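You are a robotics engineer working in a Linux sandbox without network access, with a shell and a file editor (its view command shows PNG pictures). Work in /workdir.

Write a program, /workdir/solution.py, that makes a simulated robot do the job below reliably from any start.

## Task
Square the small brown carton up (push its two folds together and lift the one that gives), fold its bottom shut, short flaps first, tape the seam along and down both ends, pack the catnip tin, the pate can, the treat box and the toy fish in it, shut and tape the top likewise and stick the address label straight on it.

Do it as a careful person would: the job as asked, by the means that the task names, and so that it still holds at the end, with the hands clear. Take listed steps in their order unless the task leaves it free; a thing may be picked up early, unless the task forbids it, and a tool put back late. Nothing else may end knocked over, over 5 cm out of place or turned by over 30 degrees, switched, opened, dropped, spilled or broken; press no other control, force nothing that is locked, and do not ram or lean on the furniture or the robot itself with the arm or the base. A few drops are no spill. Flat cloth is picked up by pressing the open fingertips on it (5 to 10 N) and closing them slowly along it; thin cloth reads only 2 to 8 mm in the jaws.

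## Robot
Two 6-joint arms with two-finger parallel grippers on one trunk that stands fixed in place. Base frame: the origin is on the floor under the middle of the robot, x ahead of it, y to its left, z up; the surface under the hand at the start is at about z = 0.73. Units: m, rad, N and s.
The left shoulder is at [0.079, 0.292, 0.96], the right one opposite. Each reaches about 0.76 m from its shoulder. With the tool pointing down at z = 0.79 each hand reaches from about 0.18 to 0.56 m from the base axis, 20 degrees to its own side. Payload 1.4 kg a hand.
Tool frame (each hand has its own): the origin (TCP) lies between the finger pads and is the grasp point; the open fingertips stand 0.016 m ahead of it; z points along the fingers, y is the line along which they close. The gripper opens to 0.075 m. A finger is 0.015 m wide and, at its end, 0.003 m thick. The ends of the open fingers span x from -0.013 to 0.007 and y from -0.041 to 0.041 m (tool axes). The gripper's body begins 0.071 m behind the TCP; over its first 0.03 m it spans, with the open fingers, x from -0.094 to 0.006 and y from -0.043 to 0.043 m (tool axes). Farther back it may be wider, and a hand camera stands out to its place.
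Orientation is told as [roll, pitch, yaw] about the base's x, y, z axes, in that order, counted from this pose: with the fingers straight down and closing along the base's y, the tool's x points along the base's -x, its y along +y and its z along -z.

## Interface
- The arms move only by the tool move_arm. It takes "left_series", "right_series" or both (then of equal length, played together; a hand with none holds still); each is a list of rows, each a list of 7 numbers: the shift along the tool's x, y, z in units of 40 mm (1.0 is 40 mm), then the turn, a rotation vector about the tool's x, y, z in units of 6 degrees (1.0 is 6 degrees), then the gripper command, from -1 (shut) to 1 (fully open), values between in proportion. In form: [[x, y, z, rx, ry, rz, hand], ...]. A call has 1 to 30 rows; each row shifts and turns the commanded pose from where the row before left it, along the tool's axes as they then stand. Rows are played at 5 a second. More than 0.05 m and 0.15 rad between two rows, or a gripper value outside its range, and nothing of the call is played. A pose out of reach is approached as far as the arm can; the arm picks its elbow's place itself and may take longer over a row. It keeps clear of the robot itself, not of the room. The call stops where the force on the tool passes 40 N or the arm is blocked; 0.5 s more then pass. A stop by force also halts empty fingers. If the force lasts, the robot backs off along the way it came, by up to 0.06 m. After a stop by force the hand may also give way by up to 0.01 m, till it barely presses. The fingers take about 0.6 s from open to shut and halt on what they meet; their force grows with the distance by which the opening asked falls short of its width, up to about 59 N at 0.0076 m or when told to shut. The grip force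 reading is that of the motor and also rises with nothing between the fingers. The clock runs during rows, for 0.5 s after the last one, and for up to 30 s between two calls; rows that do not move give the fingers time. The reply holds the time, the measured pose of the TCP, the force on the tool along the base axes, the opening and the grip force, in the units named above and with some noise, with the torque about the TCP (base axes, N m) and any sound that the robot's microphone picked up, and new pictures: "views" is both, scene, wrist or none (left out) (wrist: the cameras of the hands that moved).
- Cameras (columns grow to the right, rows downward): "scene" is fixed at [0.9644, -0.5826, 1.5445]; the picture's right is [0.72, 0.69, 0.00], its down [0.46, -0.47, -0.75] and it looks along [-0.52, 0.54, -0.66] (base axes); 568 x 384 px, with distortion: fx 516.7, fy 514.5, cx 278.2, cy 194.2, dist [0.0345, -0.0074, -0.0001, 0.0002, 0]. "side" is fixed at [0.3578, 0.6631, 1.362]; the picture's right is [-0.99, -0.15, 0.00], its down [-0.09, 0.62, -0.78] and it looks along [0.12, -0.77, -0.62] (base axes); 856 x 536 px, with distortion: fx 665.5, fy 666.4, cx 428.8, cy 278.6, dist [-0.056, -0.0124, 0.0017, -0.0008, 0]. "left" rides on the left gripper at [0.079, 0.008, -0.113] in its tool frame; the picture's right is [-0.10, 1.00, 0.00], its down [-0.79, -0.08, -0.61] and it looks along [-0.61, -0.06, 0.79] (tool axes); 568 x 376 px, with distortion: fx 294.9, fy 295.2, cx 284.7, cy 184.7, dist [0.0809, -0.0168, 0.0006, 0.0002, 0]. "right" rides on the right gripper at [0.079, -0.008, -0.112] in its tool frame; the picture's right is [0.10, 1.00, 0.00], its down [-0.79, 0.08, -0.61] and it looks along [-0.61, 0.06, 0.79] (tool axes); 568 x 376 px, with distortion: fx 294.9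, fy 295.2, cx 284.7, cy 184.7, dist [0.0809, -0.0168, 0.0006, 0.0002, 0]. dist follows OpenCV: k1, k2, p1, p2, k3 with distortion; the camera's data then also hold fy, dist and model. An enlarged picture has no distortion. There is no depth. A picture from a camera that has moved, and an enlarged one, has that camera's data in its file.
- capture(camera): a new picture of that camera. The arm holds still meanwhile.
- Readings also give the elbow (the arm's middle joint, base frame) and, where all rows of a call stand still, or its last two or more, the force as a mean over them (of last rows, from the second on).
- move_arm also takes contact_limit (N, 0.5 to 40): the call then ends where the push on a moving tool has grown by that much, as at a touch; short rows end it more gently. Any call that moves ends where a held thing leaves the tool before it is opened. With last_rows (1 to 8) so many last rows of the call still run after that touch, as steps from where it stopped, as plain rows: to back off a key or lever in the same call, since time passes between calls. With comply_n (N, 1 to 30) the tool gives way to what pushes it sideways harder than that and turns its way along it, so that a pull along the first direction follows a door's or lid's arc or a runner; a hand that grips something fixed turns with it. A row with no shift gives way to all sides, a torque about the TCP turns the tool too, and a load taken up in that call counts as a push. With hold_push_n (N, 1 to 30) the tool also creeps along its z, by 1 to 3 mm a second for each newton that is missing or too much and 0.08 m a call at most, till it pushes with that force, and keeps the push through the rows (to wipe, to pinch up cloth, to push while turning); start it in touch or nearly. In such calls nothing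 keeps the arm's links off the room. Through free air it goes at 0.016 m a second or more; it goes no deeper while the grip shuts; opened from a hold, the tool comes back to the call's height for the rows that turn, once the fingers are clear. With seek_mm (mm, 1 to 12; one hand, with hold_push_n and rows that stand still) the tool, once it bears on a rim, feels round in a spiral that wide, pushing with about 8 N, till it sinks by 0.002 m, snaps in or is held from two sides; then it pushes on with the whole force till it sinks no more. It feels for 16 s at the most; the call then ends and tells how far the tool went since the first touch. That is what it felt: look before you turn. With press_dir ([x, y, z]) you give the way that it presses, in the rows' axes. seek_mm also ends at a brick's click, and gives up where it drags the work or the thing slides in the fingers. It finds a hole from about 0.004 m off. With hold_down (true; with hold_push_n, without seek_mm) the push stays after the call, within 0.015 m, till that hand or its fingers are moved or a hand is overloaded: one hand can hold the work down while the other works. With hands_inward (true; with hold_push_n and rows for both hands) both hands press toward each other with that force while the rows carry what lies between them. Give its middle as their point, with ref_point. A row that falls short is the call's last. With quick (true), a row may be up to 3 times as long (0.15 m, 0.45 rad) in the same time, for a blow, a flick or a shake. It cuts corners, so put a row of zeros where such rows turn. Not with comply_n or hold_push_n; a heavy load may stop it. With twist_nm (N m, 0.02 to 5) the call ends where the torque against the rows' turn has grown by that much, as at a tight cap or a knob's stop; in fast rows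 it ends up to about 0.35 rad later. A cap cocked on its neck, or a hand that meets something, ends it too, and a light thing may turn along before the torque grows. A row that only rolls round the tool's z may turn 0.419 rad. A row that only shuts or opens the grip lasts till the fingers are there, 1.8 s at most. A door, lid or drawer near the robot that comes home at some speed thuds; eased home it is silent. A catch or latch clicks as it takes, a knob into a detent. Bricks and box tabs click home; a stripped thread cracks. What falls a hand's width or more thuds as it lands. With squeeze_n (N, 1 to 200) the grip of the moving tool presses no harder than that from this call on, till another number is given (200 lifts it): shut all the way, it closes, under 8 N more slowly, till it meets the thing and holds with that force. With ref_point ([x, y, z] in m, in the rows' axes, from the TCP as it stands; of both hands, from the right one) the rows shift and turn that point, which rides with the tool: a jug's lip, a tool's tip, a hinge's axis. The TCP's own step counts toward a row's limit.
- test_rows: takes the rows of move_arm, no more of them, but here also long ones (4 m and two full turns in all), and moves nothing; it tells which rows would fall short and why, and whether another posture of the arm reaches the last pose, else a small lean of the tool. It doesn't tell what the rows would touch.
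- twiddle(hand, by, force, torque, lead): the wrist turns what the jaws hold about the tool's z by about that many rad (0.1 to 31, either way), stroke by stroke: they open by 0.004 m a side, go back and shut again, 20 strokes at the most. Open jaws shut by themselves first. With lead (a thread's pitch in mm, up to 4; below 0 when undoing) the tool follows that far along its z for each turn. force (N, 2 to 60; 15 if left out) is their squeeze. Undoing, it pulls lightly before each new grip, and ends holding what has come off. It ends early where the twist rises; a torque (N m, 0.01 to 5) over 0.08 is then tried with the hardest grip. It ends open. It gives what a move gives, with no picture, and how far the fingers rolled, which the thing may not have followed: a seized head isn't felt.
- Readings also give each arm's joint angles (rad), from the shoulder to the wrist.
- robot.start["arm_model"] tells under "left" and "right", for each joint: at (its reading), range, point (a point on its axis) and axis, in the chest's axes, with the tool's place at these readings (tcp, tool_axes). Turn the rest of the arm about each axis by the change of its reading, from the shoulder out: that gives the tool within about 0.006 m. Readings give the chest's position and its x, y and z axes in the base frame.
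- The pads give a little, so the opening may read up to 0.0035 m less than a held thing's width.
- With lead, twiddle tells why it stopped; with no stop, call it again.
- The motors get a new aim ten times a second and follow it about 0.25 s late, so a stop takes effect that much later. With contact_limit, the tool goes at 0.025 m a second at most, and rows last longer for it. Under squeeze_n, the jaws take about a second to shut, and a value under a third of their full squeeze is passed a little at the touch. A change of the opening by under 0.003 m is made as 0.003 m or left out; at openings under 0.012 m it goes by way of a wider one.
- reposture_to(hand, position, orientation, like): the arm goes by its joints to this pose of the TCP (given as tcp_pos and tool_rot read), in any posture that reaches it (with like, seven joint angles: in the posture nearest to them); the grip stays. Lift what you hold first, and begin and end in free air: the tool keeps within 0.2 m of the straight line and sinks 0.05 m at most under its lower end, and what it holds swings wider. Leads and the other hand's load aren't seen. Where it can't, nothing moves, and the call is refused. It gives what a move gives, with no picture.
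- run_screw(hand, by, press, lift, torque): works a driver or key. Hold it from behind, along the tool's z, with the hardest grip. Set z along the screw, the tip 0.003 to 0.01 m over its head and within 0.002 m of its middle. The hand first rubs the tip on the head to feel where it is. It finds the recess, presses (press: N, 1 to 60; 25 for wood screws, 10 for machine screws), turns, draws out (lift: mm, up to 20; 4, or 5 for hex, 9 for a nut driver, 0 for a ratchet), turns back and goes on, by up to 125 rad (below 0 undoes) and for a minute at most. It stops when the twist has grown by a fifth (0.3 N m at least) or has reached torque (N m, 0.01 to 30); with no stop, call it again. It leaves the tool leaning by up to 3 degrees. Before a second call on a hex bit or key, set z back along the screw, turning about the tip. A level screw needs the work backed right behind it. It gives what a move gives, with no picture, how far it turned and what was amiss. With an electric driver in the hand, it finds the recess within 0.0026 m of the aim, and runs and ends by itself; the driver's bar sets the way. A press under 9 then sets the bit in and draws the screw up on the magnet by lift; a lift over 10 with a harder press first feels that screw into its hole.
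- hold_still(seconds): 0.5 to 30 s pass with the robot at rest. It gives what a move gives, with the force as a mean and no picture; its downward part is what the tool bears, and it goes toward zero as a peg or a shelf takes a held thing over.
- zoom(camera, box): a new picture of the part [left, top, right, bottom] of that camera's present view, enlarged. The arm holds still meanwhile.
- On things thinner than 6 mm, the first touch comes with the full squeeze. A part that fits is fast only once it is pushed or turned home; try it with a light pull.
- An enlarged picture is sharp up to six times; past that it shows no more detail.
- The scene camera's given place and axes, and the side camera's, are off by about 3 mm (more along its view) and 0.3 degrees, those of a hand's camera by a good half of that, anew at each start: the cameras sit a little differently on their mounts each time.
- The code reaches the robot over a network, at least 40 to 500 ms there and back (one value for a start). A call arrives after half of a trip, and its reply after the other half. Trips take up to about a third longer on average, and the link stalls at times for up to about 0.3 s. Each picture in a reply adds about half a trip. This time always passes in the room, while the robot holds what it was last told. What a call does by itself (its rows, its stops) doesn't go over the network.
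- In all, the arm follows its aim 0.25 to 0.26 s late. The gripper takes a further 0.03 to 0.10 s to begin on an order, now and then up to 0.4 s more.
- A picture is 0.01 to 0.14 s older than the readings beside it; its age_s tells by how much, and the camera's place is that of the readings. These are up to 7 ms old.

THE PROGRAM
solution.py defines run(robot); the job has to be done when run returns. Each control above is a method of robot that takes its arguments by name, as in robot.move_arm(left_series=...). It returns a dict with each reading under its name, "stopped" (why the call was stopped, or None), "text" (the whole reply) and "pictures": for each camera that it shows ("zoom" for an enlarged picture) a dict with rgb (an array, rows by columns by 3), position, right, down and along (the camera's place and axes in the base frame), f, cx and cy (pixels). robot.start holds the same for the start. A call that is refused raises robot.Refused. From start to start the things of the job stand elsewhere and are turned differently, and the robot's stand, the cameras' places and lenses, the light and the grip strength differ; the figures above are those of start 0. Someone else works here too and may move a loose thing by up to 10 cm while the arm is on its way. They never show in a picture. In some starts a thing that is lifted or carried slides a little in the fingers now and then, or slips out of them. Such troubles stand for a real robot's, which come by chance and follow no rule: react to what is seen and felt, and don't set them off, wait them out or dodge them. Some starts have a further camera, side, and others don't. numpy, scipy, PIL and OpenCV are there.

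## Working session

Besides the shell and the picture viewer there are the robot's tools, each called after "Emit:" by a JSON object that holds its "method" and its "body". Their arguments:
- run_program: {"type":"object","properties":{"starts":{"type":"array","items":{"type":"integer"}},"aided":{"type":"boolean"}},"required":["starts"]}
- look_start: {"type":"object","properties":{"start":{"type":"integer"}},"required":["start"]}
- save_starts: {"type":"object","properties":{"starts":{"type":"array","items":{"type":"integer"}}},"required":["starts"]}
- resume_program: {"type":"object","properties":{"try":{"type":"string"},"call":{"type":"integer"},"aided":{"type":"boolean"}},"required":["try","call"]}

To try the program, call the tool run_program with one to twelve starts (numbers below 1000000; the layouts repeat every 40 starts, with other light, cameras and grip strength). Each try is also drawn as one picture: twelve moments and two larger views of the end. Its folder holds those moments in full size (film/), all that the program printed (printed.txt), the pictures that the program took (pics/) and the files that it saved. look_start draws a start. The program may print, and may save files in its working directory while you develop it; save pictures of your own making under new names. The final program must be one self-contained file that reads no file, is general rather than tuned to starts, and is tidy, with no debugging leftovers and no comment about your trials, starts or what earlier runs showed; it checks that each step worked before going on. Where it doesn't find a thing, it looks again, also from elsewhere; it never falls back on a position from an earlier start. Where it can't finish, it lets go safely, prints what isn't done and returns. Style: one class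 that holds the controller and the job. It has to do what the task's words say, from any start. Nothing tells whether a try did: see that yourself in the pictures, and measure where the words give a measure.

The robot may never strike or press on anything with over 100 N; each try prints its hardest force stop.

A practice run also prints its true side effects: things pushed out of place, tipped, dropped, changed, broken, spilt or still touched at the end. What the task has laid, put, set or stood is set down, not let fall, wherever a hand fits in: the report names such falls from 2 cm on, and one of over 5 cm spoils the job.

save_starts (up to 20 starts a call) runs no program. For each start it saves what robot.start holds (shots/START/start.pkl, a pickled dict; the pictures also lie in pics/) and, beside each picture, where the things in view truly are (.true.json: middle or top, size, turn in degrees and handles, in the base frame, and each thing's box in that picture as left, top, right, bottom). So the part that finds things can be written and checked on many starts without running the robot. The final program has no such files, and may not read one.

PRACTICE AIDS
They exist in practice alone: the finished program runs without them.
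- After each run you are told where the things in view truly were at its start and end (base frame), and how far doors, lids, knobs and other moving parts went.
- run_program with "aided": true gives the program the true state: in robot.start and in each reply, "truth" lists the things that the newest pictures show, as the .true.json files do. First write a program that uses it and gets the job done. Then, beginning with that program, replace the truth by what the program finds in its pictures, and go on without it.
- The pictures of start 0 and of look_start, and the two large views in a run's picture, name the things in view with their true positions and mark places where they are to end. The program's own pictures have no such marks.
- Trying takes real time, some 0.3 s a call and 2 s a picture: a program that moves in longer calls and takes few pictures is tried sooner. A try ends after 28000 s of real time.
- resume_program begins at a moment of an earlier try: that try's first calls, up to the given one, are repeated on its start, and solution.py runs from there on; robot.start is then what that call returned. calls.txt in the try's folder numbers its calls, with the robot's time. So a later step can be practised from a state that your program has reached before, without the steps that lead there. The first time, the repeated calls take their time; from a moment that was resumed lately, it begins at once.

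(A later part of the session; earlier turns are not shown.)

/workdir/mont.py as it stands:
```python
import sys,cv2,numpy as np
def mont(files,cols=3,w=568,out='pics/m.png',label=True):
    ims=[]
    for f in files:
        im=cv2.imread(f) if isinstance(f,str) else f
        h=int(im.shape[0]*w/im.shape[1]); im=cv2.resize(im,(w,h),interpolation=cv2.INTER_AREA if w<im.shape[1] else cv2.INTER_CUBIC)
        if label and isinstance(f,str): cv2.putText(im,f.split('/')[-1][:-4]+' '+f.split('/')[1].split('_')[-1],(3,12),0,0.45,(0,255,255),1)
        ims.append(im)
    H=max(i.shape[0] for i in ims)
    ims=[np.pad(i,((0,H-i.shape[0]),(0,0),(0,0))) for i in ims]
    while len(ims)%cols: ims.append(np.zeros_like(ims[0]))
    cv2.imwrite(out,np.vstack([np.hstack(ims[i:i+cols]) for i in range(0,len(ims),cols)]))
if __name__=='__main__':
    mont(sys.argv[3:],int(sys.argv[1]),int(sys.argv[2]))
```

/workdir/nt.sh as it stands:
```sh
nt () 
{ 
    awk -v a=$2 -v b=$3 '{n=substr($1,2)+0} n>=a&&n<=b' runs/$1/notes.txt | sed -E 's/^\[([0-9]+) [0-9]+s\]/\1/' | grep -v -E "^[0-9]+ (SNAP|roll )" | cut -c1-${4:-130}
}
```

```bash
cd /workdir; . ./nt.sh; nt 077_start60 300 483 | cut -c1-200; echo; nt 077_start61 355 475 | cut -c1-200
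```

```text
304 see tape gun 0.67 [0.248 0.515] -69 
309 see tape gun 0.72 [0.249 0.515] -69 
314 travel left room -0.0056
319 see grip 0.52 -2
320 see carton 0.73 [0.412 0.015 0.859] yaw 21 up 1 shear 90 [54. 92. 47. 92.]
320 TROUBLE the carton is not where it was require < tape_seam < achieve
321 travel left room -0.0041
331 see carton 0.72 [0.413 0.015 0.859] yaw 21 up 1 shear 90 [54. 92. 47. 92.]
331 pick place 0.83 False [0.4  0.04] 0.4 now 0.83
333 see tape gun 0.7 [0.249 0.515] -70 
339 travel left room -0.0004
343 see grip 0.44 2
344 pick tape 0.83 [0.06, 0, 1.1, 0.95] [0, -0.06, 1.3, 0.95]
344 pick right 1 [0.4]
348 shut right tip [0.496 0.052 0.964] err mm [ 1.3 -4.7 -0.2] deg [-0.9 -0.4 -0.7] F [0.0, -0.7, 3.9] open 0.0749
349 shut right tip [0.475 0.055 0.934] err mm [-0.7 -1.4  1.5] deg [ 0.2  0.9 -0.8] F [-3.9, -2.1, 4.7] open 0.0746
351 shut right tip [0.468 0.046 0.924] err mm [ 2.6 -0.6  1.3] deg [ 0.  -0.1 -1.4] F [3.4, 2.2, 7.0] open 0.0749
352 shut right tip [0.463 0.038 0.916] err mm [ 0.3 -0.6  0.5] deg [-0.5 -0.2 -1. ] F [1.1, 1.3, 9.8] open 0.0749
353 shut right tip [0.463 0.039 0.916] err mm [-0.3  0.2  5. ] deg [ 0.5 -0.5 -0.3] F [1.0, 0.5, 16.4] open 0.0749
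392 TROUBLE the tape does not stick require < roll < tape_seam < achieve
396 travel left room -0.0037
397 TEXT heard: snap
407 see carton 0.72 [0.377 0.007 0.859] yaw 29 up 1 shear 90 [90. 92. 90. 92.]
409 see carton 0.68 [0.375 0.005 0.859] yaw 29 up 1 shear 90 [68. 92. 61. 92.]
409 pick place 0.83 False [0.4  0.04] 0.4 now 0.94
412 see tape gun 0.66 [0.253 0.506] -71 
418 travel left room -0.0008
422 see grip 0.45 0
423 pick tape 0.94 [0.06, 0, 1.22, 0.95] [0, -0.06, 1.3, 0.95]
423 pick right 1 [0.4]
427 shut right tip [0.442 0.055 0.945] err mm [ -3.8  -7.4 -15.7] deg [-2.1  1.9 -0.7] F [1.0, 0.4, 1.4] open 0.0746
428 shut right tip [0.43  0.052 0.934] err mm [ 1.8 -3.9  1.7] deg [-0.   0.4 -1. ] F [-3.4, -2.3, 4.1] open 0.0744
430 shut right tip [0.427 0.044 0.922] err mm [ 5.8 -0.4 -0.5] deg [-0.2 -1.8 -0.3] F [-2.5, -0.8, 7.8] open 0.0744
431 shut right tip [0.424 0.036 0.916] err mm [3.1 0.8 0.5] deg [-0.1 -0.3 -0.9] F [-3.4, -0.4, 10.9] open 0.0746
432 shut right tip [0.422 0.038 0.916] err mm [0.7 2.7 5.3] deg [ 1.1 -0.2 -0. ] F [0.6, 0.4, 17.3] open 0.0746
468 TEXT heard: snap
468 cut 0.67 snap
482 see carton 0.74 [0.366 0.011 0.859] yaw 33 up 1 shear 90 [90. 92. 90. 92.]
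482 tape [1.0, 1.0]
482 tape [1.0, 1.0]
483 DONE tape_end real 1647 cpu 129

387 TROUBLE the tape does not stick require < roll < tape_seam < achieve
391 travel left room -0.0073
392 TEXT heard: snap
401 see carton 0.74 [0.384 0.037 0.859] yaw 31 up 1 shear 90 [90. 92. 90. 92.]
403 see carton 0.7 [0.383 0.037 0.859] yaw 30 up 1 shear 90 [65. 93. 64. 93.]
403 pick place 0.83 False [0.4  0.04] 0.4 now 1
405 see tape gun 0.7 [0.352 0.494] -73 
417 see grip 0.4 2
418 pick tape 1 [0.06, 0, 1.22, 0.95] [0, -0.06, 1.3, 0.95]
418 pick right 1 [0.4]
421 shut right tip [0.446 0.088 0.945] err mm [ -6.9  -7.3 -15.5] deg [-2.2  2.2 -0.4] F [0.0, 0.0, 1.1] open 0.075
422 shut right tip [0.434 0.086 0.935] err mm [-1.  -2.7  2.9] deg [ 0.2  1.2 -0.7] F [-3.7, -3.3, 5.9] open 0.0748
424 shut right tip [0.432 0.076 0.923] err mm [ 3.2 -0.7  0.8] deg [-0.1 -1.  -0.2] F [-3.9, -2.0, 7.1] open 0.0748
425 shut right tip [0.432 0.069 0.916] err mm [3.5 1.  0.9] deg [-0.1 -0.3 -0.6] F [-2.7, -1.0, 10.5] open 0.075
426 shut right tip [0.428 0.072 0.917] err mm [-0.4  4.4  5.4] deg [ 1.6 -0.1  0.7] F [0.4, 0.3, 16.3] open 0.075
461 TEXT heard: snap
461 cut 0.67 snap
474 see carton 0.73 [0.383 0.04  0.859] yaw 31 up 1 shear 90 [90. 92. 90. 92.]
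474 tape [0.85, 1.0]
474 tape [0.85, 1.0]
475 DONE tape_end real 1498 cpu 107
```

```bash
cd /workdir; python3 mont.py 3 640 runs/077_start101/s0355_trouble_side.jpg runs/077_start101/s0371_trouble_side.jpg runs/077_start101/s0379_trouble_side.jpg runs/077_start101/s0429_shut_side.jpg runs/077_start101/s0435_trouble_side.jpg runs/077_start101/s0458_trouble_side.jpg; grep -n "roll" runs/077_start60/notes.txt | cut -c1-100 | head -60; grep -n "roll" runs/077_start61/notes.txt | cut -c1-100 | head -30
```

```text
109:[359 914s] roll -177 [-122.    3.  -54.] rip
110:[360 915s] roll -168 [-121.    0.  -46.] None
111:[361 917s] roll -158 [-122.    0.  -36.] rip
112:[362 918s] roll -148 [-121.    1.  -26.] None
113:[363 919s] roll -138 [-122.    0.  -18.] rip
114:[364 921s] roll -126 [-114.   -7.    7.] None
115:[365 922s] roll -110 [-96.  -0.  13.] None
116:[366 923s] roll -98 [-87.   4.  10.] None
117:[367 925s] roll -90 [-81.  -1.  11.] rip
118:[368 926s] roll -78 [-76.  -1.  10.] None
119:[369 928s] roll -64 [-63.   0.  10.] rip
120:[370 929s] roll -50 [-49.  -1.  10.] rip
121:[373 935s] roll -30 [-29.   0.  11.] rip
122:[374 937s] roll -5 [-3.  1. 10.] rip
123:[375 939s] roll 20 [17. -1. 10.] rip, rip
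124:[376 942s] roll 40 [37.  1. 10.] rip
125:[377 944s] roll 60 [55.  1. 10.] rip
126:[378 946s] roll 75 [70.  0. 10.] rip
127:[379 948s] roll 88 [88. -0. 10.] rip
128:[380 950s] roll 98 [98. -1. 10.] None
129:[381 951s] roll 110 [117.  -0.   8.] None
130:[382 952s] roll 126 [120.   2.  -5.] None
131:[383 954s] roll 138 [118.   1. -13.] None
132:[384 955s] roll 146 [111.   3. -22.] rip
133:[385 956s] roll 158 [111.   0. -34.] None
134:[386 958s] roll 168 [111.  -2. -39.] None
135:[387 959s] roll 177 [111.  -3. -46.] None
136:[388 960s] roll 158 [105.  -4. -34.] None
137:[389 962s] roll 146 [ 95.  -2. -23.] None
138:[390 963s] roll 158 [ 94.  -3. -32.] None
139:[391 965s] roll 168 [ 94.  -3. -37.] None
140:[392 966s] roll 177 [ 93.  -2. -46.] None
141:[392 966s] TROUBLE the tape does not stick require < roll < tape_seam < achieve
160:[439 1080s] roll -177 [-118.    4.  -60.] None
161:[440 1082s] roll -168 [-118.    3.  -49.] rip
162:[441 1083s] roll -158 [-118.    1.  -39.] rip
163:[442 1084s] roll -148 [-118.    0.  -29.] None
164:[443 1086s] roll -138 [-116.   -3.  -17.] None
165:[444 1087s] roll -126 [-116.   -6.    3.] None
166:[445 1088s] roll -110 [-100.    1.    9.] rip
167:[446 1090s] roll -98 [-89.   2.   9.] None
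168:[447 1091s] roll -90 [-86.  -2.  10.] None
169:[448 1093s] roll -78 [-77.  -1.  10.] rip
170:[449 1094s] roll -64 [-62.   1.  10.] rip
171:[450 1095s] roll -50 [-49.   0.  10.] rip
172:[453 1102s] roll -30 [-31.   1.  10.] rip
173:[454 1103s] roll -5 [-6.  1. 10.] rip
174:[455 1106s] roll 20 [16.  1. 10.] rip
175:[456 1108s] roll 40 [37.  1. 10.] rip
176:[457 1110s] roll 60 [55.  1.  9.] rip
177:[458 1112s] roll 75 [70.  2.  9.] rip
178:[459 1114s] roll 88 [84. -1.  9.] rip
179:[460 1116s] roll 98 [97. -1. 10.] None
180:[461 1117s] roll 110 [115.  -1.   8.] None
181:[462 1118s] roll 126 [121.   0.  -5.] None
182:[463 1120s] roll 138 [121.  -1. -13.] None
183:[464 1121s] roll 146 [117.   1. -19.] rip
184:[465 1122s] roll 158 [116.   2. -28.] rip
185:[466 1123s] roll 168 [117.  -1. -38.] None
186:[467 1125s] roll 177 [117.  -1. -46.] None
106:[354 800s] roll -177 [-119.    2.  -53.] None
107:[355 801s] roll -168 [-119.    2.  -50.] None
108:[356 802s] roll -158 [-119.    2.  -39.] rip
109:[357 803s] roll -148 [-118.    0.  -30.] None
110:[358 804s] roll -138 [-117.   -2.  -14.] None
111:[359 805s] roll -126 [-113.   -7.    7.] None
112:[360 806s] roll -110 [-99.  -2.  12.] None
113:[361 807s] roll -98 [-90.   2.  12.] None
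114:[362 808s] roll -90 [-88.  -0.  13.] rip
115:[363 809s] roll -78 [-83.   1.  13.] rip
116:[364 810s] roll -64 [-71.   1.  13.] None
117:[365 811s] roll -50 [-57.   0.  13.] rip
118:[368 817s] roll -30 [-37.  -0.  13.] rip
119:[369 818s] roll -5 [-11.  -1.  12.] rip
120:[370 820s] roll 20 [13.  1. 12.] rip
121:[371 823s] roll 40 [31.  1. 12.] rip
122:[372 825s] roll 60 [53.  0. 11.] rip
123:[373 826s] roll 75 [68.  1. 11.] rip
124:[374 828s] roll 88 [81.  1. 11.] rip
125:[375 829s] roll 98 [94. -1. 11.] rip
126:[376 830s] roll 110 [115.  -1.   9.] None
127:[377 832s] roll 126 [123.  -1.  -6.] None
128:[378 832s] roll 138 [122.  -1. -11.] None
129:[379 834s] roll 146 [119.   0. -17.] rip
130:[380 835s] roll 158 [115.   2. -27.] None
131:[381 836s] roll 168 [115.   2. -38.] None
132:[382 837s] roll 177 [116.  -1. -47.] None
133:[383 838s] roll 158 [108.  -6. -32.] None
134:[384 840s] roll 146 [104.  -2. -22.] None
135:[385 841s] roll 158 [103.  -2. -32.] None
```

View /workdir/pics/m.png

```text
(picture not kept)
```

```bash
cd /workdir; cat src/75_carton*; cat src/90_job*
```

```text
    # ------------------------------------------------------------ places for the carton

    def spots(self, near):
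        spots = itertools.product(np.arange(max(0.28, self.front + 0.07), 0.55, 0.02), np.arange(-0.14, 0.29, 0.02))
        return sorted(spots, key=lambda spot: norm(np.subtract(spot, near)))

    def room_gauge(self, shear, *ends):
        """A function that rates the room round the carton at the end of a way, with -1 if the way is not free.

        A way need not have more room than the given `ends` have.
        """
        edges = np.pad(probes(carton_looks(np.eye(4), shear, self.flaps), 0.03)[0], ((0, 0), (0, 1)))
        others = self.boxes("table", CARTON, *filter(self.is_packed, SIZE))

        def gap(K):
            return ball_gaps(placed(K, edges), others).min()

        needed = min(0.012, *map(gap, ends)) - 0.002
        return lambda *way: gap(way[-1]) / EASY_GAP if all(gap(K) > needed for K in way[::-1]) else -1

    def next_stop(self, target, room, detours=True):
        """The end of the first straight leg of a free way that takes the carton to `target`, if there is one."""
        def is_free(*stops):
            return all(room(blend(A, B, part)) > -1 for part in (1, 0.5, 0.25, 0.75, 0.125, 0.375, 0.625, 0.875)
                       for A, B in zip((K, *stops), stops))

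        K = self.things[CARTON]
        spots = self.spots((K + target)[:2, 3] / 2) if detours else []
        turns = [[pose((*spot, K[2, 3]), T[:3, :3]) for T in (K, target)] for spot in spots]
        ways = [[], *([T] for turn in turns for T in turn), *turns]
        return next(((way + [target])[0] for way in ways if is_free(*way, target)), None)

    def bring_carton(self, rate, near, yaws):
        """See to it that the carton is at a place that `rate` likes."""
        self.see_carton()
        flat = self.shear < HALF_OPEN
        K = self.things[CARTON] if flat else self.carton_frame(heading(yaws[0]))
        room = self.room_gauge(self.shear, K)

        def at(spot, yaw):
            return pose((*spot, K[2, 3]), rot((yaw - yaw_of(K)) * Z) @ K[:3, :3])

        def rating(K, least=-np.inf):
            return room(K) if room(K) <= least else min(room(K), rate(K, least))

        def rate_place(least, detours, spot, yaw):
            worth = rating(at(spot, yaw), max(least, 0) + 0.3 * detours) - 0.3 * detours
            return worth if worth > max(least, 0) and self.next_stop(at(spot, yaw), room, detours) is not None else -1

        top, (_, *place) = self.best(rate_place, (False, True), self.spots(near), yaws, enough=0.7)
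        self.note("pick", "place", round(top, 2), _, vec(*place[0]), round(place[1], 2), "now", round(rating(K), 2))  #dev
        require(max(top, rating(K)) > 0, "there is no place for the carton where the arms can work on it")

        def is_there():
            self.see_carton()
            K = self.things[CARTON]
            distance, angle = apart(K, at(*place))
            will_do = rating(K) > min(top, 0.8) / 2 or distance + angle / 5 < 0.012
            return will_do and angle < 0.3 and K[0, 3] > self.front + 0.05

        def carry():
            stop = self.next_stop(at(*place), self.room_gauge(self.shear, self.things[CARTON], at(*place)))
            require(stop is not None, "the carton's way is blocked")
            (self.drag_flat if flat else self.shift_carton if K[2, 2] > 0.5 else self.slide_carton)(stop)

        self.achieve(is_there, carry, tries=9)

    # ------------------------------------------------------------ squaring the carton up

    def squaring_plan(self, K, least=-np.inf):
        """How easily the folds of the carton at K are pushed together, and how far each hand is skewed for it."""
        boxes, ease, skews = self.boxes(CARTON), 1, {}
        self.opening = dict(FOLD_OPENING)
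        for hand in HANDS:
            def rate(least, skew):
                first = shifted(fold_pose(K, self.shear, hand, self.shear, skew), -0.015 * SIGN[hand] * K[:3, 0])
                last = fold_pose(K, self.shear, hand, 1.83, skew)
                return self.ease(hand, [first, last, shifted(last, 0.02 * Z)], boxes, least=least)

            if ease > least:
                rating, (skews[hand],) = self.best(rate, SIGN[hand] * vec(0, 0.35, 0.6, -0.3), enough=0.6)
                ease = min(ease, rating)
        return ease, skews

    def squaring_ease(self, K, least):
        """A place counts half if the carton cannot be tipped up there afterwards."""
        ease = min((K[0, 3] - 0.18 * abs(K[0, 0]) - self.front - 0.04) / EASY_GAP, self.squaring_plan(K, least)[0])
        half = ease / 2
        for slid in (0, 0.04):
            if ease > max(least, half):
                squared = level(*K[:2, 3], MAT, yaw_of(K)) @ pose(slid * X) @ stance_pose(ON_LONG_WALL, 1.4, self.flaps)
                ease = np.clip(1.5 * self.tipping_plan(squared, 1.4, max(least, half) / 1.5)[0], half, ease)
        return ease

    def drag_flat(self, target):
        """Press on the flat carton and slide it as far toward `target` as the room and one hold allow."""
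        K, boxes = self.things[CARTON], self.boxes(CARTON)
        centre, turn = K[:3, 3], wrap(yaw_of(target) - yaw_of(K))
        self.opening = {h: 0.05 for h in HANDS}
        room = self.room_gauge(self.shear, K)

        def moved(by, angle, part=1):
            return pose(centre + part * by, rot(part * angle * Z)) @ pose(-centre)

        def hold(hand, spot, motion):
            outward = unit((spot - (0.06, 0.3 * SIGN[hand], 0)) * (1, 1, 0))
            tip = np.r_[spot[:2], MAT + 0.01]
            poses = [tool(tip, tilt * outward - Z, np.cross(Z, outward)) for tilt in (0, 0.25, 0.5)]
            ease, (T,) = self.best(lambda least, T: self.ease(hand, [T, motion @ T], boxes, least=least),
                                   poses, enough=0.3)
            on_table = min(spot[0], apply(motion, spot)[0]) > self.front + 0.01
            return {hand: T} if ease > 0.15 and on_table else {}

        def berth(both, motion):
            return gap_between(*(self.balls(h, self.posture(h, motion @ T)) for h, T in both.items()))

        def holds(by, angle):
            if room(*(moved(by, angle, part) @ K for part in np.arange(1, 9) / 8)) == -1:
                return {}
            for skew in (0, -0.4, 0.4):
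                arm = heading(SQUARE + skew - angle / 2)
                arm *= 0.13 if abs(arm @ K[:3, 2]) < 0.7 else 0.105
                both = {**hold(LEFT, centre + arm, moved(by, angle)), **hold(RIGHT, centre - arm, moved(by, angle))}
                if len(both) == 2 and min(berth(both, moved(by, angle, part)) for part in (0, 1)) > 0.005:
                    return both
            return {} if angle else hold(LEFT, centre, moved(by, 0)) or hold(RIGHT, centre, moved(by, 0))

        whole = (target - K)[:3, 3]
        steps = [(part * whole, part * turn) for part in vec(1, 0.6, 0.3) * 0.8 / max(0.8, abs(turn))]
        for by, angle in steps + [(np.r_[spot - centre[:2], 0], 0) for spot in self.spots((0.36, 0))]:
            poses = holds(by, angle)
            if poses:
                break
        self.note("pick", "drag", list(poses), centre, by, np.degrees([turn, angle]))  #dev
        require(poses, "the flat carton cannot be slid into place")
        for hand, T in poses.items():
            self.reach(hand, shifted(T, (0.025 + WIDTH * np.sin(self.shear)) * Z))
        self.move(0.04, **poses)
        self.push = {h: (-5 * Z, TIP * Z) for h in poses}
        self.stay(*poses)
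        landed = {h: self.lag(h) for h in poses}
        self.remember(CARTON, moved(by, angle) @ K)
        self.move(0.06, **{h: [moved(by, angle, part) @ T for part in (0.25, 0.5, 0.75, 1)] for h, T in poses.items()})
        ends = {h: apply(self.aim(h), TIP * Z) - landed[h] for h in poses}
        for _ in range(3):
            short = {h: (end - apply(self.here(h), TIP * Z)) * (1, 1, 0) for h, end in ends.items()}
            self.note("short", *(1000 * v[:2].round(3) for v in short.values()))  #dev
            if max(map(norm, short.values())) > 0.003:
                self.move(0.04, **{h: shifted(self.aim(h), np.clip(short[h], -0.015, 0.015)) for h in poses})

    def push_folds(self):
        """Push the two folds together, lift the one that gives, and take it well past square as card springs back."""
        if self.shear < HALF_OPEN:
            self.bring_carton(self.squaring_ease, *SQUARING_PLACE)
        K, first = self.things[CARTON] @ pose(0.007 * X), self.shear
        skews, inward = self.squaring_plan(K)[1], {h: SIGN[h] * K[:3, 0] for h in HANDS}

        def at(shear, back=0.0, up=0.0):
            return {h: shifted(fold_pose(K, first, h, shear, skews[h]), up * Z - back * inward[h]) for h in HANDS}

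        def press(force, shear, down=0.0):
            slope = np.arctan2(WIDTH * np.sin(shear), LENGTH + WIDTH * np.cos(shear))
            force = min(force, 6) if first > 0.1 else force
            self.push = {LEFT: (force * np.cos(slope) * inward[LEFT] - (1.5 * (shear < 0.6) + force / 8) * Z, TIP * Z),
                         RIGHT: (force * (np.cos(slope) * inward[RIGHT] - np.sin(slope) * Z) - down * Z, TIP * Z)}

        def check(limit):
            require(max(norm(self.lag(h)) for h in HANDS) < limit, "a fold has slipped off the fingertips")

        def landing(back, up):
            return {LEFT: at(first, back, max(up, 0.001))[LEFT], RIGHT: at(first, 0, up)[RIGHT]}

        for hand, T in landing(0.018, 0.04).items():
            self.reach(hand, T)
        self.move(**landing(0.018, 0.008))
        self.settle(*HANDS)
        press(0, first, 1.5)
        low = -0.001 - 0.006 * (first > 0.1)
        self.move(0.03, **landing(0.016, low))
        self.push[LEFT] = 2 * inward[LEFT] - Z, TIP * Z
        self.move(0.02, **landing(0, low))
        for force in np.unique(np.minimum((4, 7, 12, 18), np.interp(first, *FOLD_FORCE))):
            press(force, first, 1.5 * (force < 7))
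            self.stay(*HANDS, rows=2)
            if force == 7:
                self.move(0.03, right=at(first, 0, 0.015)[RIGHT])
            check(0.025 + 0.02 * (first > 0.1))
        self.shear = 1.4
        self.remember(CARTON, pose(np.r_[K[:2, 3], MAT + WIDTH / 2 + BOARD], K[:3, :3]))
        for shear, force in zip(*FOLD_FORCE):
            if shear > first + 0.05:
                press(force, shear)
                lift = np.interp(shear, (0.6, 1.1), (0, 0.004)) + max(0, self.lag(LEFT) @ inward[LEFT]) / 2
                self.move(0.05, left=at(shear, up=lift)[LEFT], right=at(shear)[RIGHT])
                check(0.04)

        def lean(shear, force):
            self.push = {RIGHT: (force * unit(0.35 * inward[RIGHT] - Z), TIP * Z)}
            self.move(0.05, right=at(shear)[RIGHT])

        lean(1.83, 5)
        self.move(left=at(1.83, 0.04, 0.03)[LEFT])
        self.turn_joints(left=self.goal[LEFT] + vec(0.35, -0.4, 0, 0, 0, 0))
        lean(2.1, 4)
        lean(2.32, 4)
        self.robot.hold_still(seconds=SETTING)
        for shear, force in ((2.06, 2), (1.8, 1), (1.54, 0), (1.22, 0)):
            lean(shear, force)
        self.move(right=at(1.22, 0.03, 0.03)[RIGHT])

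    def square_up(self):
        self.achieve(lambda: self.see_carton() and self.shear > 1.25, self.push_folds)

    # ------------------------------------------------------------ turning and moving the carton

    def tipping_plan(self, K, shear, least=-np.inf, unchecked=1):
        """How easily the lying carton at K is lifted by its uppermost flap; the hand, its way, and the landing pose.

        The first `unchecked` poses of the carton may come close to what lies beside it.
        """
        panels, ahead, axis = carton_panels(K, shear, self.flaps), -K[:3, 2], np.cross(K[:3, 2], Z)
        wall, half = max(panels[:4], key=lambda panel: panel[0][2, 3])
        hinge = wall @ pose(half[2] * Z)
        foot = np.r_[(K[:3, 3] + np.max((box_corners(panels) - K[:3, 3]) @ ahead) * ahead)[:2], MAT]
        angles, room, boxes = np.linspace(0.12, SQUARE, 9), self.room_gauge(shear, K), self.boxes(CARTON)

        def motions(spot, sliding):
            slide = vec(*spot, MAT) - (K[2, 3] - MAT) * ahead - foot
            return [pose(foot + part * slide + 0.012 * np.sin(np.pi * part) * Z, rot(angle * axis)) @ pose(-foot)
                    for angle, part in zip(angles, np.clip((angles - 0.12) / sliding, 0, 1))]

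        def plan(motion, first, last, skew, flip):
            grasp = tool(vec(-0.04 * skew, 0, 0.038), skew * X - Z, flip * Y)
            way = [M @ hinge @ pose(R=rot((angle - np.clip(angle + 0.3, first, last)) * X)) @ grasp
                   for M, angle in zip(motion, angles)]
            entry = shifted(way[0], apply(hinge, vec(-0.04 * skew, 0, 0.024)) - apply(way[0], TIP * Z))
            return [entry @ pose(-0.07 * Z), entry] + way + [way[-1] @ pose(-0.05 * Z)]

        spots = [spot for spot in self.spots((0.41, np.clip(K[1, 3], -0.03, 0.12))) if spot[0] > self.front + 0.085]
        every = (motions(spot, sliding) for sliding in (1.1, 0.5) for spot in spots)
        roomy = (motion for motion in every if room(*(M @ K for M in motion[unchecked:])) > 1.2)
        free = list(itertools.islice(roomy, 0, 25, 8))
        if not free:
            return (-1, None, None, None) if least > 0 or unchecked > 2 else self.tipping_plan(K, shear, least, 3)
        self.opening = {h: 0.07 for h in HANDS}
        idle = {OTHER[h]: [self.balls(h, PARKED * MIRROR[h])] for h in HANDS}
        ease, (*picks, hand) = self.best(
            lambda floor, *p: self.ease(p[-1], plan(*p[:-1]), boxes, idle[p[-1]], max(least, floor)),
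            free, (0.6, 0.75), (1.35, 1.2), (0.45, -0.45, 0, 0.8, -0.8), (1, -1), HANDS, enough=0.5)
        return min(ease, 0.05 + max(room(K), 0) / 3 * (unchecked == 1)), hand, plan(*picks), picks[0][-1] @ K

    def tip_up(self):
        """Pinch the uppermost flap of the lying carton and lift it until the carton stands on its other end."""
        def tipping_ease(K, least):
            return 1.5 * self.tipping_plan(K, self.shear, least / 1.5)[0]

        if tipping_ease(self.things[CARTON], 0) < 0.25:
            self.bring_carton(tipping_ease, SQUARING_PLACE[0], [yaw_of(self.things[CARTON])])
        K = self.things[CARTON]  #dev
        ease, hand, way, standing = self.tipping_plan(self.things[CARTON], self.shear)
        self.note("pick", "tip up", round(ease, 2), hand, ease > 0 and standing[:2, 3])  #dev
        require(ease > 0, "no arm can tip the carton up")
        self.reach(hand, shifted(way[0], -0.02 * Z))
        self.move(0.08, **{hand: way[1]})
        self.opening[hand] = 0.01
        self.move(0.05, **{hand: way[2]})
        self.pinch(hand)
        self.snap("pinch", K[:3, 3] + .05 * Z, .6, ("scene",))  #dev
        self.remember(CARTON, standing)
        self.move(0.08, **{hand: way[3:-3]})
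        self.snap("mid", K[:3, 3] + .05 * Z, .6, ("scene",))  #dev
        self.move(0.04, **{hand: way[-3:-1]})
< truncated lines 274-388 >
...return [way[0] @ pose(-0.05 * Z), way[0], *lifted, way[-1], way[-1] @ pose(-0.05 * Z)]

        self.opening = {h: 0.06 for h in HANDS}
        boxes = self.boxes(CARTON)
        ease, picks = self.best(lambda least, *p: self.ease(p[2], plan(*p), boxes, least=least),
                                (1, 0.6, 0.3), (0, 0.3, -0.3, 0.6, -0.6, 1, -1), HANDS, (4, 6), (1, -1), enough=0.3)
        self.note("pick", "shift", round(ease, 2), picks)  #dev
        require(ease > 0, "no arm can move the carton")
        hand, way = picks[2], plan(*picks)
        self.reach(hand, way[0])
        self.move(**{hand: way[1]})
        self.pinch(hand)
        self.remember(CARTON, blend(K, target, picks[0]))
        self.move(0.06, **{hand: way[2:-1]})
        self.grip(**{hand: 0.036})
        self.move(**{hand: way[-1]})

    # ------------------------------------------------------------ folding the flaps

    def hinges(self, K, pair):
        """The way from the right hand's flap of a pair to the left hand's, and the middle of each one's hinge."""
        across = K[:3, 1 - pair] * np.sign(K[1, 1 - pair])
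        half, height = ((WIDTH, LONG_HINGE), (LENGTH, SHORT_HINGE))[pair]
        return across, {h: K[:3, 3] + SIGN[h] * (half + BOARD) / 2 * across + height * Z for h in HANDS}

    def flap_of(self, K, hand, pair):
        across, walls = SIGN[hand] * self.hinges(K, pair)[0], carton_panels(K, self.shear, self.flaps)
        return max((pair, pair + 2), key=lambda index: walls[index][0][:3, 3] @ across)

    def straddling_plan(self, K, hand, pair, angles, least=-np.inf):
        """How easily a hand straddles its flap and takes it through these angles, and its poses from above on."""
        index, boxes = self.flap_of(K, hand, pair), self.boxes(CARTON, *SIZE)
        flaps = [carton_panels(K, self.shear, np.full((2, 4), angle))[4 + index][0]
                 for angle in (self.flaps[0, index], *angles)]

        def plan(flip, skew):
            way = [flap @ tool(0.005 * Z, flip * SIGN[hand] * skew * X - Z, flip * SIGN[hand] * Y) for flap in flaps]
            return [way[0] @ pose(-0.055 * Z)] + way

        self.opening[hand] = 0.06
        ease, picks = self.best(lambda floor, *p: self.ease(hand, plan(*p), boxes, least=max(least, floor)),
                                (1,), (0.15, 0.35, -0.1, 0.6, -0.35, 0.85, -0.6), enough=0.6)
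        return ease, plan(*picks)

    def straddle_flap(self, hand, pair, angles=()):
        ease, (above, *way) = self.straddling_plan(self.things[CARTON], hand, pair, angles)
        self.note("pick", "straddle", hand, round(ease, 2))  #dev
        require(ease > 0, f"the {hand} arm cannot reach its flap")
        self.reach(hand, above)
        self.move(0.08, **{hand: way[:2]})
        return way[1:]

    def spread_pair(self, pair):
        """Bend two opposite flaps outward and hold them till their creases have set."""
        ways = {h: self.straddle_flap(h, pair, SPREADING) for h in HANDS}
        self.pinch(*HANDS)
        self.flaps[0, pair::2] = -0.55
        self.move(0.06, **{h: way[1:] for h, way in ways.items()})
        self.robot.hold_still(seconds=SETTING)
        self.snap("spread", self.things[CARTON][:3, 3] + .05 * Z, .6, ("scene",)); self.err("spread", *HANDS)  #dev
        self.move(0.08, **{h: way[2:0:-1] for h, way in ways.items()})
        self.grip(left=0.036, right=0.036)
        self.move(**{h: way[1] @ pose(-0.055 * Z) for h, way in ways.items()})
        self.remember(CARTON, self.things[CARTON])

    def fold_pair(self, pair):
        """Fold two opposite flaps in, each with the outer finger of open jaws, and let their creases set.

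        The carton is held by the second flap while the first is folded, and then by the first. If it is still
        askew, both short flaps go in at once, which squares it.
        """
        across, hinge = self.hinges(self.things[CARTON], pair)
        angle = {h: self.flaps[0, self.flap_of(self.things[CARTON], h, pair)] for h in HANDS}
        end, narrow, weight, tilts = ((SQUARE, 0.02, 6, (0.75, 0.85, 0.95)), (1.7, 0.05, 4, (0.35, 0.45)))[pair]

        def normal(hand, a):
            return SIGN[hand] * across * np.cos(a) + Z * np.sin(a)

        def at(hand, a, tilt, lean, gap=0.002):
            point = hinge[hand] + 0.046 * normal(hand, a + SQUARE) + gap * normal(hand, a)
            slant = np.interp(a, (-0.6, 0, 0.5, 1.3), (0.7, 0.35, 0.35, tilt))
            return pad_on(hand, point, across, slant, lean, self.opening[hand])

        def above(hand, a, *style):
            return shifted(at(hand, a, *style, 0.015), 0.04 * normal(hand, min(a, 0) + SQUARE))

        def pad(hand):
            return vec(-0.002, SIGN[hand] * self.opening[hand] / 2, TIP)

        def astride(hand, _, lean):
            return [pad_on(hand, hinge[hand] + out * normal(hand, 0) + up * Z, across, 0.45, lean, 0.045)
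                    for out, up in ((0.018, 0.05), (0.008, 0.004), (0.004, -0.018))]

        def fold(*hands, holder=None):
            self.move(0.08, **{h: at(h, angle[h], *style[h], 0.006) for h in hands})
            for step in range(18):
                aim = {h: min(angle[h] + 0.35, min(map(angle.get, hands)) + 0.56, end) for h in hands}
                for hand in hands:
                    self.opening[hand] = np.interp(angle[hand], (0.9, 1.25), (0.06, narrow))
                    strength = min(3.5 + step, 7 if angle[hand] > 0.7 else 12)
                    self.push[hand] = -strength * normal(hand, angle[hand] + 0.15), pad(hand)
                poses = {h: at(h, aim[h], *style[h]) if h in hands else self.aim(h) for h in HANDS}
                if holder:
                    lag, force = self.lag(holder), self.push[OTHER[holder]][0]
                    self.push[holder] = -force @ across * across - weight * Z * (holder == first), TIP * Z
                self.move(0.05, **poses)
                for hand in HANDS:
                    hinge[hand] += (lag - self.lag(holder)) @ across * across if holder else 0
                for hand in hands:
                    arm = apply(self.here(hand), pad(hand)) - hinge[hand]
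                    angle[hand] = np.arctan2(-arm @ normal(hand, 0), arm[2]) + 0.035
                log.append("/".join("%.0f" % np.degrees(angle[h]) for h in hands))  #dev
                if min(aim.values()) == end and min(map(angle.get, hands)) > end - 0.23:
                    self.note("fold", *log); log.clear()  #dev
                    return
            self.note("fold", *log)  #dev
            raise RuntimeError("a flap does not give")

        def plan(hand, *style):
            holding = astride(hand, *style)[2:] if hand == first else []
            return [above(hand, angle[hand], *style), at(hand, end, *style, 0.012), *holding]

        log = []  #dev
        second, first = sorted(HANDS, key=angle.get)
        self.opening = {h: narrow for h in HANDS}
        long_flaps = self.solids[CARTON][4:8:2] if pair == SHORT else []
        style = {h: self.pick(h, lambda *p: plan(h, *p), tilts, (0.15, 0.25, 0.35, 0, 0.55, 0.7),
                              but=(CARTON,), also=long_flaps, enough=0.6) for h in HANDS}
        self.opening = {h: 0.06 for h in HANDS}
        self.reach(first, above(first, angle[first], *style[first]))
        together = angle[second] > 0.3 or pair == SHORT and abs(self.shear - SQUARE) > 0.09
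        if together:
            self.reach(second, above(second, angle[second], *style[second]))
            fold(*HANDS)
        else:
            self.straddle_flap(second, pair)
            self.pinch(second)
            fold(first, holder=second)
            self.push, self.opening[first] = {first: (-Z, TIP * Z)}, 0.045
            self.move(0.06, **{first: astride(first, *style[first])[1:]})
            self.snap("fold1", self.things[CARTON][:3, 3] + .05 * Z, .6, ("scene",)); self.err("astride", first)  #dev
            self.grip(**{second: 0.06})
            fold(second, holder=first)
        self.robot.hold_still(seconds=SETTING)
        self.snap("fold2", self.things[CARTON][:3, 3] + .05 * Z, .6, ("scene",))  #dev
        self.push.clear()
        held = {} if together else {first: astride(first, *style[first])}
        self.move(0.06, **{h: held[h][2] if h in held else at(h, 1.15, *style[h]) for h in HANDS})
        self.opening = {h: 0.045 for h in HANDS}
        self.move(0.06, **{h: held[h][1::-1] if h in held else [at(h, 0.7, *style[h]), above(h, 0.4, *style[h])]
                           for h in HANDS})
        self.shear, self.flaps[0, pair::2] = SQUARE, SPRING_BACK * (end - 0.1)
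        self.remember(CARTON, self.things[CARTON])

    def crease_pose(self, K, hand, opening, up, lean=0.3, tilt=0.1):
        across, hinge = self.hinges(K, SHORT)
        return pad_on(hand, hinge[hand] + 0.0028 * SIGN[hand] * across + up * Z, across, tilt, lean, opening)

    def crease(self):
        """Squeeze each short flap against its wall, so that it stays down while the long flaps are folded over it."""
        K, depth = self.things[CARTON], 0.022
        self.opening = {h: 0.05 for h in HANDS}
        style = {h: self.pick(h, lambda *p: [self.crease_pose(K, h, 0.04, up, *p) for up in (0.05, -depth)],
                              (0.3, 0.4, 0.2), (0.1, 0.2, 0.3), but=(CARTON,), enough=0.5) for h in HANDS}

        def at(opening, up):
            return {h: self.crease_pose(K, h, opening, up, *style[h]) for h in HANDS}

        for hand, T in at(0.04, 0.05).items():
            self.reach(hand, T)
        self.settle(*HANDS, tries=2)
        self.push = {h: (-4 * Z, TIP * Z) for h in HANDS}
        self.move(0.05, **at(0.042, -depth))
        self.flaps[0, SHORT::2] = CREASED
        for opening in (0.036, 0.025, 0.0158):
            self.opening = {h: opening for h in HANDS}
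            self.send({h: [self.solve(h, T)] * 2 for h, T in at(opening, -depth).items()}, squeeze_n=30)
        self.robot.hold_still(seconds=SETTING)
        self.snap("crease", K[:3, 3], .5, ("scene",)); self.err("crease", *HANDS)  #dev
        self.push.clear()
        self.opening = {h: 0.045 for h in HANDS}
        self.move(0.06, **at(0.035, -depth / 2))
        self.move(0.08, **at(0.035, 0.03))
        self.remember(CARTON, K)

    def creasing_ease(self, K, least):
        boxes = self.boxes(CARTON, *SIZE)
        return min(self.ease(h, [self.crease_pose(K, h, 0.04, up) for up in (0.05, -0.022)], boxes, least=least)
                   for h in HANDS)

    def fold_short_flaps(self):
        """Fold and crease the short flaps. If the goods keep one from going all the way, a little less will do."""
        def are_down(angle):
            return self.see_carton() and self.flaps[0, SHORT::2].min() > angle

        def fold():
            self.bring_carton(self.creasing_ease, *CREASING_PLACE)
            return self.crease() if are_down(0.75) else self.fold_pair(SHORT)

        with contextlib.suppress(RuntimeError):
            self.achieve(lambda: are_down(1.43), fold, tries=4)
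        self.achieve(lambda: are_down(1.3), fold, tries=3)

    def fold_long_flaps(self):
        def fold():
            self.bring_carton(self.taping_ease, *TAPING_PLACE)
            self.fold_pair(LONG)

        self.achieve(lambda: self.see_carton() and self.flaps[0, LONG::2].min() > 0.7, fold)

    # ------------------------------------------------------------ the job

    def back_off(self, park=True):
        """Take the hands off what they press or pinch, set down what they carry and park them."""
        def retreat(hand):
            here, boxes = self.here(hand), self.boxes(*self.things)
            ends = [shifted(here @ pose(-back * Z), 0.02 * Z) for back in (0.045, 0.02, 0)]
            if hand in pushes and pushes[hand][0][2] < -0.99 * norm(pushes[hand][0]):
                ends.insert(0, shifted(here, 0.065 * Z))
            return [here] * 3 + [*self.best(lambda least, T: self.ease(hand, [T], boxes), ends, enough=0)[1]]

        working = [h for h in HANDS if h in self.push or CARTON in self.solids
                   and ball_gaps(self.balls(h), stacked(self.solids[CARTON])).min() < 0.004]
        pushes, self.push = self.push, {}
        if working:
            self.opening.update({h: max(self.opening[h], 0.03) for h in working})
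            self.move(0.08, **{h: retreat(h) for h in working})
        self.park(*(h for h in HANDS if park and h not in self.carried))
        for hand, (name, _) in list(self.carried.items()):
            if name != LABEL:
                self.put_down(hand, self.things[name])
        self.park(*HANDS * park)
        while self.mislaid:
            self.find(*self.mislaid.pop())

    def achieve(self, done, act, tries=6, park=True):
        """Act until a check shows that a step is done. A RuntimeError or a refusal is worth another try."""
        complaint = "repeated tries had no effect"
        for _ in range(tries):
            if done():
                return
            for action in [act] + [lambda: self.back_off(park)] * 2:
                try:
                    action()
                except (RuntimeError, self.robot.Refused) as trouble:
                    complaint = str(trouble)
                    self.troubled(complaint)  #dev
        require(done(), complaint)

    def put_gun_back(self):
        self.lay_gun(self.gun_home)
        self.park(LEFT)

    def steps(self):
        return (("finding the things", self.survey),
                ("clearing the mat", self.clear_mat),
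                ("squaring the carton up", self.square_up),
                ("standing it on end", self.stand_up),
                ("folding the bottom's short flaps", self.fold_short_flaps),
                ("laying the tape gun ready", self.turn_gun),
                ("folding the bottom's long flaps", self.fold_long_flaps),
                ("taping the bottom", self.tape_end),
                ("turning the carton over", self.turn_over),
                ("packing the goods", self.pack),
                ("folding the top's short flaps", self.fold_short_flaps),
                ("folding the top's long flaps", self.fold_long_flaps),
                ("taping the top", self.tape_end),
                ("putting the tape gun back", self.put_gun_back),
                ("sticking the label on", self.stick_label))

    def do_job(self):
        """Take the steps in their order. If one cannot be done, let go, tidy up and say what is left."""
        for index, (_, step) in enumerate(self.steps()):
            try:
                step()
            except Exception as trouble:
                for tidy in [self.back_off] + [self.put_gun_back] * (self.gun_rest is not None):
                        tidy()
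                print(f"Stopped: {trouble}. Not done: {', '.join(name for name, _ in self.steps()[index:])}.")
                return
        print("The carton is packed, taped and labelled.")


def run(robot):
    Packer(robot).do_job()
```

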